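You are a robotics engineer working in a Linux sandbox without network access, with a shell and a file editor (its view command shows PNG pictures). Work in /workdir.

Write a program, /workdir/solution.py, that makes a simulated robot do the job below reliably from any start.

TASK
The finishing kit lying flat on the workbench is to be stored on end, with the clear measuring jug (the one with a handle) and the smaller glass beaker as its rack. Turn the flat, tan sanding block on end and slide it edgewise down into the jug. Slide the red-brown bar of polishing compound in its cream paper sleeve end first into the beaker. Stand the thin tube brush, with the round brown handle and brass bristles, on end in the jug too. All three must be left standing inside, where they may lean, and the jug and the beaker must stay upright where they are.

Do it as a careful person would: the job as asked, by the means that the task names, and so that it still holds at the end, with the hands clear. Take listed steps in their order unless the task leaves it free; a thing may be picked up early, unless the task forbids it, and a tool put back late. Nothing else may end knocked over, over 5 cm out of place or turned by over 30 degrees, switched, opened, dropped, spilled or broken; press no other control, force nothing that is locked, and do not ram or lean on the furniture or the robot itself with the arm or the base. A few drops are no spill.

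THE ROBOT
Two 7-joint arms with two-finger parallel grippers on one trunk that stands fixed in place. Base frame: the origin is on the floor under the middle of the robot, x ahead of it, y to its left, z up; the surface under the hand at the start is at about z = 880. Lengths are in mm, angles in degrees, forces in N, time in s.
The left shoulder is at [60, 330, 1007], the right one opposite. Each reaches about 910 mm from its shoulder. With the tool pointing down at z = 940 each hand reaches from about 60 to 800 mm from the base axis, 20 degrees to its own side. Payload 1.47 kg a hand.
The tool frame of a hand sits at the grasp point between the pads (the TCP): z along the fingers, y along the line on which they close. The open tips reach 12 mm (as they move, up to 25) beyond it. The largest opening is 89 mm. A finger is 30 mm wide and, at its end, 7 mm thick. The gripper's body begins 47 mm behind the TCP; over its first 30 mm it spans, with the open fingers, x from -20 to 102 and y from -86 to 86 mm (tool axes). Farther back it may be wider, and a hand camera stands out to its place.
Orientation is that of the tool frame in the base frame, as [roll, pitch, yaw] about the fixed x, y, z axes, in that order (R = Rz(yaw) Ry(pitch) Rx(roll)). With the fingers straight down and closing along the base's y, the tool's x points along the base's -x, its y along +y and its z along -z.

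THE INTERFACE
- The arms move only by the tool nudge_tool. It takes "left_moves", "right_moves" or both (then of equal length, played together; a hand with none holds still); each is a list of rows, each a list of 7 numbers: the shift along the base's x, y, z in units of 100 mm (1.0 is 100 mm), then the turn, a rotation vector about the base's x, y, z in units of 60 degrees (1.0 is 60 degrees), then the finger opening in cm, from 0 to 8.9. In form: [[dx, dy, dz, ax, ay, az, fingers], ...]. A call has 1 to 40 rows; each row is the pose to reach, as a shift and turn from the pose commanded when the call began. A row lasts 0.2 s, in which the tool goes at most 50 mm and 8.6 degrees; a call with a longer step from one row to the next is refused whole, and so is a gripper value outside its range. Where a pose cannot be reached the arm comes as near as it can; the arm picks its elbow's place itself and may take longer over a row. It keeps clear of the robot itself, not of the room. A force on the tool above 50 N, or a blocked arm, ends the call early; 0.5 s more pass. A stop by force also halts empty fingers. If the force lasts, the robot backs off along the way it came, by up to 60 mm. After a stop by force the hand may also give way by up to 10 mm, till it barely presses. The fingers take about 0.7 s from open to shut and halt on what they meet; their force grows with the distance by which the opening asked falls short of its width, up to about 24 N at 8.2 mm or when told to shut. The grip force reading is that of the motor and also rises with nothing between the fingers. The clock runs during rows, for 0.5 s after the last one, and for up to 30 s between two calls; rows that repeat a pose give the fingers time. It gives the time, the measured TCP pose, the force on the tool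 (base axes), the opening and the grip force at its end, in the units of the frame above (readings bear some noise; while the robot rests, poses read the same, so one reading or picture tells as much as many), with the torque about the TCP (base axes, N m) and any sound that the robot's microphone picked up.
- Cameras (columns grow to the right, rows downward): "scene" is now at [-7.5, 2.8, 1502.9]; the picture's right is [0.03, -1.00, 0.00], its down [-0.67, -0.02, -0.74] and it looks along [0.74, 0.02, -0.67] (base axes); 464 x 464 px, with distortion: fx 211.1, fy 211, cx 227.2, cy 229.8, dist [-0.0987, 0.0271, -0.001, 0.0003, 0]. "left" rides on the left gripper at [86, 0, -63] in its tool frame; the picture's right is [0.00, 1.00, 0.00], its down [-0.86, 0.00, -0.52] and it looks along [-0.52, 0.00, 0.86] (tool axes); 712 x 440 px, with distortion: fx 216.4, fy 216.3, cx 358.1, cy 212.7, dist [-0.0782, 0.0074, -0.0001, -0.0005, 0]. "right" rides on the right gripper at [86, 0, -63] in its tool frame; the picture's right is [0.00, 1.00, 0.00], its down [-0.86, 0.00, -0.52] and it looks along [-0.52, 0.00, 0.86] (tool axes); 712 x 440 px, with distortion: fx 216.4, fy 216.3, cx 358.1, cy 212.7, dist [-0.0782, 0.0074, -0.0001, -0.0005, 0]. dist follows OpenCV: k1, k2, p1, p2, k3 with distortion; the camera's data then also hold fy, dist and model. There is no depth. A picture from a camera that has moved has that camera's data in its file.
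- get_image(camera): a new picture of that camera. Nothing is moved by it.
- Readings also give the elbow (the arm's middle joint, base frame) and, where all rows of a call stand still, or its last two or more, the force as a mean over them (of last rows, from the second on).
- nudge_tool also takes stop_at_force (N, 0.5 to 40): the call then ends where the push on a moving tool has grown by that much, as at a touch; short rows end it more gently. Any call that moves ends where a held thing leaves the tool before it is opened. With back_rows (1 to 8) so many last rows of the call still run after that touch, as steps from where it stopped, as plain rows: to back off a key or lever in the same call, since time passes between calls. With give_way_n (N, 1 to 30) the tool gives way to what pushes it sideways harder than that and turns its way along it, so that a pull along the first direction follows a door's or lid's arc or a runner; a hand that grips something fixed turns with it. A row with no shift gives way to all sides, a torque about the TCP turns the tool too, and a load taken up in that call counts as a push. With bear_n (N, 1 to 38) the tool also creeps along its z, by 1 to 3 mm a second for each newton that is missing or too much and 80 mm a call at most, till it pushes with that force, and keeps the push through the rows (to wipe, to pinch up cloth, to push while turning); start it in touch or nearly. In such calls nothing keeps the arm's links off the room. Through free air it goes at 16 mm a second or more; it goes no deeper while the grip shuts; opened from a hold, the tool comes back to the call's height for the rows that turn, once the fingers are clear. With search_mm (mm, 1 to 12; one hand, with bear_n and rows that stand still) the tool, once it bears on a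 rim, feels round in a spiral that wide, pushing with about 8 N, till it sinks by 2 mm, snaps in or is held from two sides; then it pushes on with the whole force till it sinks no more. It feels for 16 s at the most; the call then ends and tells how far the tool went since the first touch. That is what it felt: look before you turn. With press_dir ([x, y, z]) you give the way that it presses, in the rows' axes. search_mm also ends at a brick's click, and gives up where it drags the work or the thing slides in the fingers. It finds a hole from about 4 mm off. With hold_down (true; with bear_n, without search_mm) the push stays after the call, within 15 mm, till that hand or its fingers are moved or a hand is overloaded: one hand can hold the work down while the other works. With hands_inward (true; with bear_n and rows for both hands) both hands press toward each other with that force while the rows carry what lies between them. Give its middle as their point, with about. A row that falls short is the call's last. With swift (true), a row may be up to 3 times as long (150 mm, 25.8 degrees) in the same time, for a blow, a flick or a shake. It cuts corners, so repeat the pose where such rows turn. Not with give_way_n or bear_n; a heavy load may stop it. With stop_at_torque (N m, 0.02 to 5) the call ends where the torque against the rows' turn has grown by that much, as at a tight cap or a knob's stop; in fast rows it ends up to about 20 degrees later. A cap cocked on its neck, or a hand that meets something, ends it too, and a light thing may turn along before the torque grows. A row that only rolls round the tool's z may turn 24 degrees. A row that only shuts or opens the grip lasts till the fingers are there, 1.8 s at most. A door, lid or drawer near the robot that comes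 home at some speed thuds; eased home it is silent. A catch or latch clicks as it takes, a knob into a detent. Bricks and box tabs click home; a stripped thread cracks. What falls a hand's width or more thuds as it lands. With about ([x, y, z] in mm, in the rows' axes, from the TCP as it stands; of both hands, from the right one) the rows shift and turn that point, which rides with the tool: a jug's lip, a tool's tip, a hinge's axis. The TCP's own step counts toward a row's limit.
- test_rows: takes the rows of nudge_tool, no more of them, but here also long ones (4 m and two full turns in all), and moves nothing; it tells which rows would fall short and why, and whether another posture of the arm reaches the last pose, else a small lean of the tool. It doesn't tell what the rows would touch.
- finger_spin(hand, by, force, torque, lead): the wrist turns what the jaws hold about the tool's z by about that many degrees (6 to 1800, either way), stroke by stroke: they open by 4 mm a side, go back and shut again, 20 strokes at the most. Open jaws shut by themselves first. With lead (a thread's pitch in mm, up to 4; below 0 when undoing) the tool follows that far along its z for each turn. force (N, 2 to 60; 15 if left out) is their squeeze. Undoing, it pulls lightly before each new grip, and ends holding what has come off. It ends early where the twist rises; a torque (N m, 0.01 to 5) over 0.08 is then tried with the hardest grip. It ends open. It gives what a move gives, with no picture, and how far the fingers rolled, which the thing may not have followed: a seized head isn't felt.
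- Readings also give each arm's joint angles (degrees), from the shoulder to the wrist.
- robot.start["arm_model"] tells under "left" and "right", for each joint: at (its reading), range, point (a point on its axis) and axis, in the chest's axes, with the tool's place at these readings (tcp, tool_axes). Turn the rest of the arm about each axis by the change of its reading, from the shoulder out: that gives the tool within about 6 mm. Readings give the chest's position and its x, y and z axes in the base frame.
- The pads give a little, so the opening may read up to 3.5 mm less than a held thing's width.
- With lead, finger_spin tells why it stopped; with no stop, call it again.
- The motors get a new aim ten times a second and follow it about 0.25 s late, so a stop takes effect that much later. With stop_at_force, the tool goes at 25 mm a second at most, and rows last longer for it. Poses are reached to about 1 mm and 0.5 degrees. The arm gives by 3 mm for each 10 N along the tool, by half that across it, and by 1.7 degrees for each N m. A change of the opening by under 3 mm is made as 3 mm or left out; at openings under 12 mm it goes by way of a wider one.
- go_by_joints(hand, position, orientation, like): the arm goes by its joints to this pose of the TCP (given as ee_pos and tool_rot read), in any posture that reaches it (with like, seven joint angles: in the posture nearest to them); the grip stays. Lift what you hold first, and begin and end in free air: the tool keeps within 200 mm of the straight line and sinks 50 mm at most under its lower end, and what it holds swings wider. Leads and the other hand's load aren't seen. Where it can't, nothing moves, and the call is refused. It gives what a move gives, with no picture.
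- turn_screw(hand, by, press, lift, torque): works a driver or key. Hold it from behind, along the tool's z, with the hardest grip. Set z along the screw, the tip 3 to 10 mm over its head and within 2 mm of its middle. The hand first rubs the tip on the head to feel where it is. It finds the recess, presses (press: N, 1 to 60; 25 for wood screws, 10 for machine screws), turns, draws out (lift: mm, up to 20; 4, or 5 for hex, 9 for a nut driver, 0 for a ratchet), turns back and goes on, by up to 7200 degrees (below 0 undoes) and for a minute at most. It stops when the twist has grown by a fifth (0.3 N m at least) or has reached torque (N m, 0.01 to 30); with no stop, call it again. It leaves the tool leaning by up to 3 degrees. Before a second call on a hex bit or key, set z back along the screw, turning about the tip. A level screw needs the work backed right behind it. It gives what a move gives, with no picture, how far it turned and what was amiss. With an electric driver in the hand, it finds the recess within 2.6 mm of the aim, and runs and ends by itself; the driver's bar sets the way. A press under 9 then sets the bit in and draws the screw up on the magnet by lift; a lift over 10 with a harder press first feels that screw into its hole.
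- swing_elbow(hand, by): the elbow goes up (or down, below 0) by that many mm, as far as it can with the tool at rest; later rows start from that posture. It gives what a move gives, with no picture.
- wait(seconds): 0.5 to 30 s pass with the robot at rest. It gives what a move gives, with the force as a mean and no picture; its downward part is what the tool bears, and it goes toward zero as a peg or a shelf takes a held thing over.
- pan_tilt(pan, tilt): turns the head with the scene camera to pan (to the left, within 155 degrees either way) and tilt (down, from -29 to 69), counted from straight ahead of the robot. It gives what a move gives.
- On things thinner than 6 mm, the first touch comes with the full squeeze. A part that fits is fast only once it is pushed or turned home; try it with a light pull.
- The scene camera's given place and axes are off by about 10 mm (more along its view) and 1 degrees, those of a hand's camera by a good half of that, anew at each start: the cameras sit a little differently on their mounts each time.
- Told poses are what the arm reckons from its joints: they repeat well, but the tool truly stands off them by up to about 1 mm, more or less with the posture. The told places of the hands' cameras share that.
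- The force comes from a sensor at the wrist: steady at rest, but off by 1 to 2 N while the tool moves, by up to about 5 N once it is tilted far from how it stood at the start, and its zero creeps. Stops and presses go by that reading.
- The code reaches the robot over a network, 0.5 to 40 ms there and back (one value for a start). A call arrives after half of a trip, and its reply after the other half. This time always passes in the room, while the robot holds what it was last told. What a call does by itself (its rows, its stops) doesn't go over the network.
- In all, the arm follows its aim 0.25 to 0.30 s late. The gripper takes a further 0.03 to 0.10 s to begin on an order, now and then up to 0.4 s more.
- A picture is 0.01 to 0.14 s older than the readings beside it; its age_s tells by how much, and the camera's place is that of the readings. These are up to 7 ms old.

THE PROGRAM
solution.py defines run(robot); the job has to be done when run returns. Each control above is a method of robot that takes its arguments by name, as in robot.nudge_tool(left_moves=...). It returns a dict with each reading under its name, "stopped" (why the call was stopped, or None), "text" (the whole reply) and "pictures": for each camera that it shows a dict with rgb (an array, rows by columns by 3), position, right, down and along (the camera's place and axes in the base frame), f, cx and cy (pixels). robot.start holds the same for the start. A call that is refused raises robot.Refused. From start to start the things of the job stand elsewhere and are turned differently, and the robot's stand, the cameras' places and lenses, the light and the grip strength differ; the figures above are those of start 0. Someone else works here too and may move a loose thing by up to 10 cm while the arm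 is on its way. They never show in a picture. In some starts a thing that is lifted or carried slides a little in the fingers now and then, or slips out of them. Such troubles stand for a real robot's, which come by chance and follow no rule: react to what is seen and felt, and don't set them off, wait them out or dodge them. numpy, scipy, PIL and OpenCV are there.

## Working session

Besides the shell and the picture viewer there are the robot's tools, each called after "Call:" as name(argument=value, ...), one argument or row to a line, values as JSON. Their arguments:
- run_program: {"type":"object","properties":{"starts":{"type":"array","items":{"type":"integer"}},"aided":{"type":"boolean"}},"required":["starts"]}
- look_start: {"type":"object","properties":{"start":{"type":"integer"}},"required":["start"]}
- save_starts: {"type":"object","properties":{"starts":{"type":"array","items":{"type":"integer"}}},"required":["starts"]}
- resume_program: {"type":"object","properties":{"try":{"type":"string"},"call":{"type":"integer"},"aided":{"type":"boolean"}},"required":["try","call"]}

Start 0 reads:
time_s: 0.0
left_ee_pos: [342.5, 189.7, 1184.7]
left_tool_rot: [180.0, 0.0, -180.0]
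left_contact_force: [0.0, 0.0, 0.0]
left_ft_torque: [0.0, 0.0, 0.0]
left_opening: 88.7
left_grasp_force: 0.0
left_joint angles: [73.1, -32.5, -28.7, 105.2, -15.3, 103.5, -135.3]
left_elbow: [50.0, 451.2, 1279.0]
right_ee_pos: [382.0, -85.4, 1161.4]
right_tool_rot: [-180.0, 0.1, 180.0]
right_contact_force: [0.0, 0.0, 0.0]
right_ft_torque: [0.0, 0.0, 0.0]
right_opening: 88.7
right_grasp_force: 0.1
right_joint angles: [43.2, -11.6, -5.0, 97.1, -1.1, 94.4, -141.8]
right_elbow: [58.0, -339.0, 1305.1]
chest position: [0.0, 0.1, 1007.0]
chest axes: [[1.0, 0.0, 0.0], [0.0, 1.0, 0.0], [0.0, 0.0, 1.0]]
head pan, tilt: [1.7, 42.2]
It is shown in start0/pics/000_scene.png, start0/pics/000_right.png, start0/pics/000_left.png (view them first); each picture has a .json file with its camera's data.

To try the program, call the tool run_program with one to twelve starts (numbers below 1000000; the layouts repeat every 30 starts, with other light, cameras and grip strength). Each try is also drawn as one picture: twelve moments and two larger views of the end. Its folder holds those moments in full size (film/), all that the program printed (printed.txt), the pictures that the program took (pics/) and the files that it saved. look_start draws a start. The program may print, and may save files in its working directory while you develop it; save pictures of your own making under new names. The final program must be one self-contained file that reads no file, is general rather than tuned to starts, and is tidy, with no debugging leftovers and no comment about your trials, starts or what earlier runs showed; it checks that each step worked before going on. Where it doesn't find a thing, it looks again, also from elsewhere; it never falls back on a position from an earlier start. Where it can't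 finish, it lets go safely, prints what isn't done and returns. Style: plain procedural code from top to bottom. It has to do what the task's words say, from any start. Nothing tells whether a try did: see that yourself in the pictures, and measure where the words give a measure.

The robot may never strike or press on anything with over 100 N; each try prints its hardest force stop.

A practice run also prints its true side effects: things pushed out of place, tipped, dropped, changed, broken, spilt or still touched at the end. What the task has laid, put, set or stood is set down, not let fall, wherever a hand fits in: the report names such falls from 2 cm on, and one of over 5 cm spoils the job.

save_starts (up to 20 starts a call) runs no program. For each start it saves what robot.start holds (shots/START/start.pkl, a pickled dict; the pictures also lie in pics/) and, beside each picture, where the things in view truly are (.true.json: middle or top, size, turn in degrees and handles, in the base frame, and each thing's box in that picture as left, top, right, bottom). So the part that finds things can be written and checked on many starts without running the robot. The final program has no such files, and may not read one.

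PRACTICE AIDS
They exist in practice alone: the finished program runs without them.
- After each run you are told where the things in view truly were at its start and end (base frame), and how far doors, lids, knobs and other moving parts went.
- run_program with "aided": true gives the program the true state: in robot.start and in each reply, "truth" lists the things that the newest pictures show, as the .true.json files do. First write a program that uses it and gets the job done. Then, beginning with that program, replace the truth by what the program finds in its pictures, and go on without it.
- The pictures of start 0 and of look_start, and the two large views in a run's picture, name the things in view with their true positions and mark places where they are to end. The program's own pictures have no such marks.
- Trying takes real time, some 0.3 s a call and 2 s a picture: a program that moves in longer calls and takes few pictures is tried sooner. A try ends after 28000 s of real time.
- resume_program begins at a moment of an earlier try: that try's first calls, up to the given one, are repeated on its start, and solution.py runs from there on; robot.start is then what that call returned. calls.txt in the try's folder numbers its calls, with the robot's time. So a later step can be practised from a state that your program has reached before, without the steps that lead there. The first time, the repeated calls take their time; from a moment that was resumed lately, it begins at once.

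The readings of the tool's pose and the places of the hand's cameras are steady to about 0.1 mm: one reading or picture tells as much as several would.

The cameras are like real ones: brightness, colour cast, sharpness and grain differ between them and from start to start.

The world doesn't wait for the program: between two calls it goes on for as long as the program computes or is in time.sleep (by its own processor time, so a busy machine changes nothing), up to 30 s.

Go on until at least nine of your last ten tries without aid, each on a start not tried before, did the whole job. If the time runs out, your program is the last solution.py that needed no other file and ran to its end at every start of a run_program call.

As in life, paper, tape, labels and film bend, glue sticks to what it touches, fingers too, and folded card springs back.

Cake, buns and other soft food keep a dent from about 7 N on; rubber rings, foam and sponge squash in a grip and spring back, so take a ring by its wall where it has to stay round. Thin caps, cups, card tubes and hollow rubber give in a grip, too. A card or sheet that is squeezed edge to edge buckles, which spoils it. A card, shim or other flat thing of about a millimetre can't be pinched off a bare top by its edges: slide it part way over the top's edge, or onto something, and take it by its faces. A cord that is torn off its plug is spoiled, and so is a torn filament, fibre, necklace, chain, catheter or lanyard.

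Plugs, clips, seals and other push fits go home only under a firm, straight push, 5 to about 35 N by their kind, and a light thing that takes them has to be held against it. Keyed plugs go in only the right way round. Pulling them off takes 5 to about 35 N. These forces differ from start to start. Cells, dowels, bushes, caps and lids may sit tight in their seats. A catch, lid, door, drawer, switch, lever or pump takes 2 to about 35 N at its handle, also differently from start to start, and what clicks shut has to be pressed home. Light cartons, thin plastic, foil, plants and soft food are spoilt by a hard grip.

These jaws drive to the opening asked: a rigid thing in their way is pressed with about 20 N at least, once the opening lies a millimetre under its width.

```bash
cd /workdir; ls -laR . | head -50; cat start0/pics/*.json; nproc; free -g; python3 -c "import cv2, scipy, numpy, sys; print(cv2.__version__, scipy.__version__, numpy.__version__, sys.version)"
```

```text
.:
total 16
drwxr-xr-x  4 agent agent 4096 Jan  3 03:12 .
drwxr-xr-x 22 root  root  4096 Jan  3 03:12 ..
drwxr-xr-x  2 agent agent 4096 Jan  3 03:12 pics
drwxr-xr-x  3 agent agent 4096 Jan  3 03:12 start0

./pics:
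total 8
drwxr-xr-x 2 agent agent 4096 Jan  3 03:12 .
drwxr-xr-x 4 agent agent 4096 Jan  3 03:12 ..

./start0:
total 12
drwxr-xr-x 3 agent agent 4096 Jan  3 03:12 .
drwxr-xr-x 4 agent agent 4096 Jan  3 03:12 ..
drwxr-xr-x 2 agent agent 4096 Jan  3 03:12 pics

./start0/pics:
total 1192
drwxr-xr-x 2 agent agent   4096 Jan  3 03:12 .
drwxr-xr-x 3 agent agent   4096 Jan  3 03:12 ..
-rw-r--r-- 1 agent agent    270 Jan  1  1970 000_left.json
-rw-r--r-- 1 agent agent 412139 Jan  1  1970 000_left.png
-rw-r--r-- 1 agent agent    274 Jan  1  1970 000_right.json
-rw-r--r-- 1 agent agent 438749 Jan  1  1970 000_right.png
-rw-r--r-- 1 agent agent    270 Jan  1  1970 000_scene.json
-rw-r--r-- 1 agent agent 340657 Jan  1  1970 000_scene.png
{"position": [255.5, 188.9, 1248.4], "right": [-0.0018, 1.0, -0.0011], "down": [0.8566, 0.0021, 0.516], "along": [0.516, -0.0, -0.8566], "f": 216.4, "cx": 358.1, "cy": 212.7, "fy": 216.3, "dist": [-0.0782, 0.0074, -0.0001, -0.0005, 0], "model": "radial", "age_s": 0.042}{"position": [294.7, -85.4, 1223.7], "right": [-0.0021, 1.0, -0.0011], "down": [0.8559, 0.0024, 0.5171], "along": [0.5171, 0.0001, -0.8559], "f": 216.4, "cx": 358.1, "cy": 212.7, "fy": 216.3, "dist": [-0.0782, 0.0074, -0.0001, -0.0005, 0], "model": "radial", "age_s": 0.037}{"position": [-7.5, 2.8, 1502.9], "right": [0.0289, -0.9996, 0.0], "down": [-0.6717, -0.0194, -0.7406], "along": [0.7403, 0.0214, -0.672], "f": 211.1, "cx": 227.2, "cy": 229.8, "fy": 211.0, "dist": [-0.0987, 0.0271, -0.001, 0.0003, 0], "model": "radial", "age_s": 0.042}2
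               total        used        free      shared  buff/cache   available
Mem:               3           0           3           0           0           3
Swap:              0           0           0
4.12.0 1.16.1 2.3.5 3.13.15 (main, Aug  5 2026, 12:25:43) [GCC 15.3.0]
```

View /workdir/start0/pics/000_scene.png

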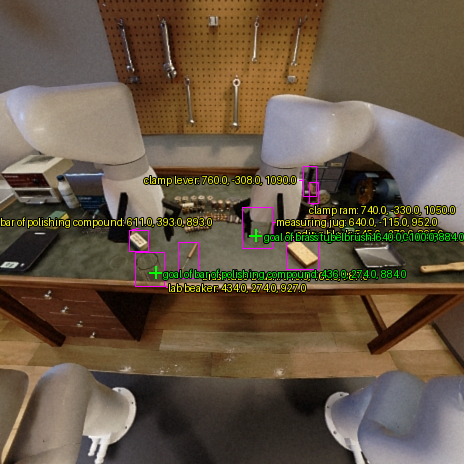

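View /workdir/start0/pics/000_right.png

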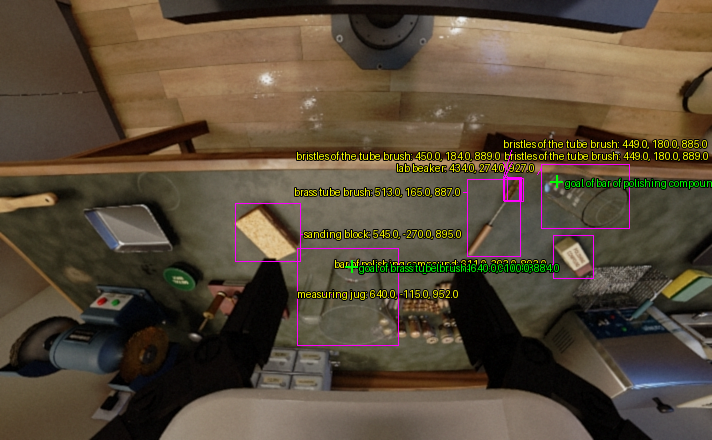

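View /workdir/start0/pics/000_left.png

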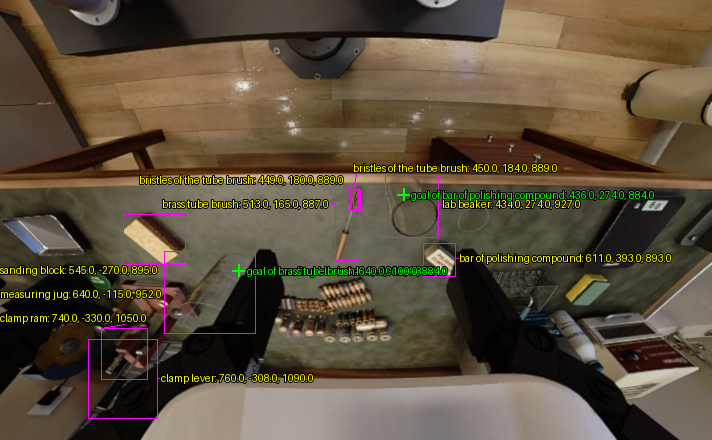

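Call:
save_starts(
  starts=[0,1,2,3,4,5,6,7,8,9,10,11,12,13,14,15,16,17,18,19],
)

```text
shots/0: start.pkl, pics/000_scene.true.json, pics/000_right.true.json, pics/000_left.true.json
shots/1: start.pkl, pics/000_scene.true.json, pics/000_right.true.json, pics/000_left.true.json
shots/2: start.pkl, pics/000_scene.true.json, pics/000_right.true.json, pics/000_left.true.json
shots/3: start.pkl, pics/000_scene.true.json, pics/000_right.true.json, pics/000_left.true.json
shots/4: start.pkl, pics/000_scene.true.json, pics/000_right.true.json, pics/000_left.true.json
shots/5: start.pkl, pics/000_scene.true.json, pics/000_right.true.json, pics/000_left.true.json
shots/6: start.pkl, pics/000_scene.true.json, pics/000_right.true.json, pics/000_left.true.json
shots/7: start.pkl, pics/000_scene.true.json, pics/000_right.true.json, pics/000_left.true.json
shots/8: start.pkl, pics/000_scene.true.json, pics/000_right.true.json, pics/000_left.true.json
shots/9: start.pkl, pics/000_scene.true.json, pics/000_right.true.json, pics/000_left.true.json
shots/10: start.pkl, pics/000_scene.true.json, pics/000_right.true.json, pics/000_left.true.json
shots/11: start.pkl, pics/000_scene.true.json, pics/000_right.true.json, pics/000_left.true.json
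shots/12: start.pkl, pics/000_scene.true.json, pics/000_right.true.json, pics/000_left.true.json
shots/13: start.pkl, pics/000_scene.true.json, pics/000_right.true.json, pics/000_left.true.json
shots/14: start.pkl, pics/000_scene.true.json, pics/000_right.true.json, pics/000_left.true.json
shots/15: start.pkl, pics/000_scene.true.json, pics/000_right.true.json, pics/000_left.true.json
shots/16: start.pkl, pics/000_scene.true.json, pics/000_right.true.json, pics/000_left.true.json
shots/17: start.pkl, pics/000_scene.true.json, pics/000_right.true.json, pics/000_left.true.json
shots/18: start.pkl, pics/000_scene.true.json, pics/000_right.true.json, pics/000_left.true.json
shots/19: start.pkl, pics/000_scene.true.json, pics/000_right.true.json, pics/000_left.true.json
```

Call:
save_starts(
  starts=[20,21,22,23,24,25,26,27,28,29,30,31,32,33,34,35,36,37,38,39],
)

```text
shots/20: start.pkl, pics/000_scene.true.json, pics/000_right.true.json, pics/000_left.true.json
shots/21: start.pkl, pics/000_scene.true.json, pics/000_right.true.json, pics/000_left.true.json
shots/22: start.pkl, pics/000_scene.true.json, pics/000_right.true.json, pics/000_left.true.json
shots/23: start.pkl, pics/000_scene.true.json, pics/000_right.true.json, pics/000_left.true.json
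shots/24: start.pkl, pics/000_scene.true.json, pics/000_right.true.json, pics/000_left.true.json
shots/25: start.pkl, pics/000_scene.true.json, pics/000_right.true.json, pics/000_left.true.json
shots/26: start.pkl, pics/000_scene.true.json, pics/000_right.true.json, pics/000_left.true.json
shots/27: start.pkl, pics/000_scene.true.json, pics/000_right.true.json, pics/000_left.true.json
shots/28: start.pkl, pics/000_scene.true.json, pics/000_right.true.json, pics/000_left.true.json
shots/29: start.pkl, pics/000_scene.true.json, pics/000_right.true.json, pics/000_left.true.json
shots/30: start.pkl, pics/000_scene.true.json, pics/000_right.true.json, pics/000_left.true.json
shots/31: start.pkl, pics/000_scene.true.json, pics/000_right.true.json, pics/000_left.true.json
shots/32: start.pkl, pics/000_scene.true.json, pics/000_right.true.json, pics/000_left.true.json
shots/33: start.pkl, pics/000_scene.true.json, pics/000_right.true.json, pics/000_left.true.json
shots/34: start.pkl, pics/000_scene.true.json, pics/000_right.true.json, pics/000_left.true.json
shots/35: start.pkl, pics/000_scene.true.json, pics/000_right.true.json, pics/000_left.true.json
shots/36: start.pkl, pics/000_scene.true.json, pics/000_right.true.json, pics/000_left.true.json
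shots/37: start.pkl, pics/000_scene.true.json, pics/000_right.true.json, pics/000_left.true.json
shots/38: start.pkl, pics/000_scene.true.json, pics/000_right.true.json, pics/000_left.true.json
shots/39: start.pkl, pics/000_scene.true.json, pics/000_right.true.json, pics/000_left.true.json
```

```bash
cd /workdir; ls -R shots/0; cat shots/0/pics/000_left.true.json; echo; cat shots/0/pics/000_right.true.json; python3 -c "
import pickle
s=pickle.load(open('shots/0/start.pkl','rb'))
for k,v in s.items():
    if k=='pictures':
        for c,p in v.items(): print(c,{a:(b if a!='rgb' else b.shape) for a,b in p.items()})
    else: print(k,':',v)
"
```

```text
shots/0:
pics
start.pkl

shots/0/pics:
000_left.json
000_left.png
000_left.true.json
000_right.json
000_right.png
000_right.true.json
000_scene.json
000_scene.png
000_scene.true.json
{"time_s": 0.0, "things": [{"name": "sanding block", "centre": [545.0, -270.0, 895.0], "size": [110.0, 62.0, 30.0], "yaw": 30.0, "tilt": 0, "foot_top_z": [880.0, 910.0], "box": [123, 214, 185, 264]}, {"name": "jug", "top": [640.0, -100.0, 884.0], "size": [72.0, 72.0], "yaw": -90.0}, {"name": "bar of polishing compound", "centre": [611.0, 393.0, 893.0], "size": [120.0, 36.0, 26.0], "yaw": 49.0, "tilt": 0, "foot_top_z": [880.0, 906.0], "box": [423, 243, 455, 276]}, {"name": "beaker", "top": [436.0, 274.0, 884.0], "size": [47.0, 47.0], "yaw": -9.0}, {"name": "brass tube brush", "centre": [513.0, 165.0, 887.0], "size": [177.0, 14.0, 14.0], "yaw": 165.0, "tilt": 0, "foot_top_z": [880.0, 894.0], "handles": [[562.0, 151.0, 887.0]], "box": [335, 189, 359, 260]}, {"name": "lab beaker", "centre": [434.0, 274.0, 927.0], "size": [75.0, 71.0, 95.0], "yaw": -9.0, "tilt": 0, "foot_top_z": [880.0, 975.0], "box": [385, 175, 438, 237]}, {"name": "bristles of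 the tube brush", "centre": [449.0, 180.0, 889.0], "moves": "slides", "axis": [0.19, 0.68, -0.71], "now": -0.0, "shut_open": [0.0, 3.0], "box": [350, 189, 358, 210]}, {"name": "bristles of the tube brush", "centre": [450.0, 184.0, 889.0], "moves": "slides", "axis": [-0.19, -0.68, -0.71], "now": -0.0, "shut_open": [0.0, 3.0], "box": [353, 190, 360, 211]}, {"name": "bristles of the tube brush", "centre": [449.0, 180.0, 885.0], "moves": "slides", "axis": [0.19, 0.68, 0.71], "now": -0.0, "shut_open": [0.0, 3.0]}, {"name": "measuring jug", "centre": [640.0, -115.0, 952.0], "size": [173.0, 120.0, 145.0], "yaw": -90.0, "tilt": 0, "foot_top_z": [880.0, 1025.0], "handles": [[640.0, -195.0, 960.0]], "box": [164, 251, 255, 333]}, {"name": "clamp lever", "centre": [760.0, -308.0, 1090.0], "handles": [[760.0, -307.0, 1125.0]], "moves": "turns", "axis": [0.0, -1.0, 0.0], "pivot": [760.0, -310.0, 1035.0], "now": 0.0, "shut_open": [0.0, 90.0], "box": [88, 339, 157, 418]}, {"name": "clamp ram", "centre": [740.0, -330.0, 1050.0], "moves": "slides", "axis": [0.0, 0.0, -1.0], "now": 0.0, "shut_open": [0.0, 32.0], "box": [101, 328, 147, 379]}]}
{"time_s": 0.0, "things": [{"name": "sanding block", "centre": [545.0, -270.0, 895.0], "size": [110.0, 62.0, 30.0], "yaw": 30.0, "tilt": 0, "foot_top_z": [880.0, 910.0], "box": [235, 203, 300, 261]}, {"name": "jug", "top": [640.0, -100.0, 884.0], "size": [72.0, 72.0], "yaw": -90.0}, {"name": "bar of polishing compound", "centre": [611.0, 393.0, 893.0], "size": [120.0, 36.0, 26.0], "yaw": 49.0, "tilt": 0, "foot_top_z": [880.0, 906.0], "box": [553, 235, 593, 278]}, {"name": "beaker", "top": [436.0, 274.0, 884.0], "size": [47.0, 47.0], "yaw": -9.0}, {"name": "brass tube brush", "centre": [513.0, 165.0, 887.0], "size": [177.0, 14.0, 14.0], "yaw": 165.0, "tilt":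 0, "foot_top_z": [880.0, 894.0], "handles": [[562.0, 151.0, 887.0]], "box": [467, 179, 520, 256]}, {"name": "lab beaker", "centre": [434.0, 274.0, 927.0], "size": [75.0, 71.0, 95.0], "yaw": -9.0, "tilt": 0, "foot_top_z": [880.0, 975.0], "box": [541, 164, 629, 228]}, {"name": "bristles of the tube brush", "centre": [449.0, 180.0, 889.0], "moves": "slides", "axis": [0.19, 0.68, -0.71], "now": -0.0, "shut_open": [0.0, 3.0], "box": [504, 177, 521, 201]}, {"name": "bristles of the tube brush", "centre": [450.0, 184.0, 889.0], "moves": "slides", "axis": [-0.19, -0.68, -0.71], "now": -0.0, "shut_open": [0.0, 3.0], "box": [507, 178, 523, 201]}, {"name": "bristles of the tube brush", "centre": [449.0, 180.0, 885.0], "moves": "slides", "axis": [0.19, 0.68, 0.71], "now": -0.0, "shut_open": [0.0, 3.0], "box": [503, 177, 519, 200]}, {"name": "measuring jug", "centre": [640.0, -115.0, 952.0], "size": [173.0, 120.0, 145.0], "yaw": -90.0, "tilt": 0, "foot_top_z": [880.0, 1025.0], "handles": [[640.0, -195.0, 960.0]], "box": [297, 248, 398, 345]}, {"name": "clamp lever", "centre": [760.0, -308.0, 1090.0], "handles": [[760.0, -307.0, 1125.0]], "moves": "turns", "axis": [0.0, -1.0, 0.0], "pivot": [760.0, -310.0, 1035.0], "now": 0.0, "shut_open": [0.0, 90.0]}, {"name": "clamp ram", "centre": [740.0, -330.0, 1050.0], "moves": "slides", "axis": [0.0, 0.0, -1.0], "now": 0.0, "shut_open": [0.0, 32.0]}]}stopped : None
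text : time_s: 0.0
left_ee_pos: [342.5, 189.7, 1184.7]
left_tool_rot: [180.0, 0.0, -180.0]
left_contact_force: [0.0, 0.0, 0.0]
left_ft_torque: [0.0, 0.0, 0.0]
left_opening: 88.7
left_grasp_force: 0.0
left_joint angles: [73.1, -32.5, -28.7, 105.2, -15.3, 103.5, -135.3]
left_elbow: [50.0, 451.2, 1279.0]
right_ee_pos: [382.0, -85.4, 1161.4]
right_tool_rot: [-180.0, 0.1, 180.0]
right_contact_force: [0.0, 0.0, 0.0]
right_ft_torque: [0.0, 0.0, 0.0]
right_opening: 88.7
right_grasp_force: 0.1
right_joint angles: [43.2, -11.6, -5.0, 97.1, -1.1, 94.4, -141.8]
right_elbow: [58.0, -339.0, 1305.1]
chest position: [0.0, 0.1, 1007.0]
chest axes: [[1.0, 0.0, 0.0], [0.0, 1.0, 0.0], [0.0, 0.0, 1.0]]
head pan, tilt: [1.7, 42.2]
time_s : 0.0
left_ee_pos : [342.5, 189.7, 1184.7]
left_tool_rot : [180.0, 0.0, -180.0]
left_contact_force : [0.0, 0.0, 0.0]
left_ft_torque : [0.0, 0.0, 0.0]
left_opening : 88.7
left_grasp_force : 0.0
left_joint angles : [73.1, -32.5, -28.7, 105.2, -15.3, 103.5, -135.3]
left_elbow : [50.0, 451.2, 1279.0]
right_ee_pos : [382.0, -85.4, 1161.4]
right_tool_rot : [-180.0, 0.1, 180.0]
right_contact_force : [0.0, 0.0, 0.0]
right_ft_torque : [0.0, 0.0, 0.0]
right_opening : 88.7
right_grasp_force : 0.1
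right_joint angles : [43.2, -11.6, -5.0, 97.1, -1.1, 94.4, -141.8]
right_elbow : [58.0, -339.0, 1305.1]
chest position : [0.0, 0.1, 1007.0]
chest axes : [[1.0, 0.0, 0.0], [0.0, 1.0, 0.0], [0.0, 0.0, 1.0]]
head pan, tilt : [1.7, 42.2]
scene {'position': array([  -7.5,    2.8, 1502.9]), 'right': array([ 0.0289, -0.9996,  0.    ]), 'down': array([-0.6717, -0.0194, -0.7406]), 'along': array([ 0.7403,  0.0214, -0.672 ]), 'f': 211.1, 'cx': 227.2, 'cy': 229.8, 'fy': 211.0, 'dist': array([-0.0987,  0.0271, -0.001 ,  0.0003,  0.    ]), 'model': 'radial', 'age_s': 0.042, 'rgb': (464, 464, 3)}
right {'position': array([ 294.7,  -85.4, 1223.7]), 'right': array([-0.0021,  1.    , -0.0011]), 'down': array([0.8559, 0.0024, 0.5171]), 'along': array([ 5.171e-01,  1.000e-04, -8.559e-01]), 'f': 216.4, 'cx': 358.1, 'cy': 212.7, 'fy': 216.3, 'dist': array([-0.0782,  0.0074, -0.0001, -0.0005,  0.    ]), 'model': 'radial', 'age_s': 0.037, 'rgb': (440, 712, 3)}
left {'position': array([ 255.5,  188.9, 1248.4]), 'right': array([-0.0018,  1.    , -0.0011]), 'down': array([0.8566, 0.0021, 0.516 ]), 'along': array([ 0.516 , -0.    , -0.8566]), 'f': 216.4, 'cx': 358.1, 'cy': 212.7, 'fy': 216.3, 'dist': array([-0.0782,  0.0074, -0.0001, -0.0005,  0.    ]), 'model': 'radial', 'age_s': 0.042, 'rgb': (440, 712, 3)}
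arm_model : {'left': {'at': [73.12, -32.49, -28.66, 105.21, -15.34, 103.49, -135.32], 'range': [[-175.0, 175.0], [-116.0, 118.0], [-175.0, 175.0], [-3.0, 181.0], [-175.0, 175.0], [-95.0, 178.0], [-175.0, 175.0]], 'point': [[60.0, 330.0, 0.0], [60.0, 330.0, 0.0], [14.3, 480.6, 247.1], [49.7, 450.7, 271.9], [288.5, 243.4, 424.5], [288.5, 243.4, 424.5], [342.5, 189.9, 327.5]], 'axis': [[0.0, 0.0, -1.0], [0.9569, 0.2904, 0.0], [0.156, -0.514, -0.8435], [0.7221, 0.642, -0.2577], [-0.6912, 0.6839, -0.2335], [0.7034, 0.7108, -0.0004], [0.0001, 0.0005, 1.0]], 'slides': [False, False, False, False, False, False, False], 'tcp': [342.5, 189.8, 177.7], 'tool_axes': [[-1.0, 0.0003, 0.0001], [0.0003, 1.0, -0.0005], [-0.0001, -0.0005, -1.0]]}, 'right': {'at': [43.16, -11.59, -4.98, 97.14, -1.08, 94.4, -141.82], 'range': [[-175.0, 175.0], [-116.0, 118.0], [-175.0, 175.0], [-3.0, 181.0], [-175.0, 175.0], [-95.0, 178.0], [-175.0, 175.0]], 'point': [[60.0, -330.0, 0.0], [60.0, -330.0, 0.0], [17.1, -370.3, 287.0], [57.6, -338.5, 297.5], [322.1, -132.1, 401.1], [322.1, -132.1, 401.1], [381.9, -85.2, 304.1]], 'axis': [[0.0, 0.0, 1.0], [-0.684, 0.7294, 0.0], [-0.1466, -0.1374, 0.9796], [-0.6194, 0.7849, 0.0175], [0.7835, 0.6166, 0.0769], [-0.6183, 0.7859, -0.0013], [0.001, -0.0008, -1.0]], 'slides': [False, False, False, False, False, False, False], 'tcp': [382.0, -85.3, 154.3], 'tool_axes': [[-1.0, -0.0002, -0.001], [-0.0002, 1.0, -0.0008], [0.001, -0.0008, -1.0]]}}
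```

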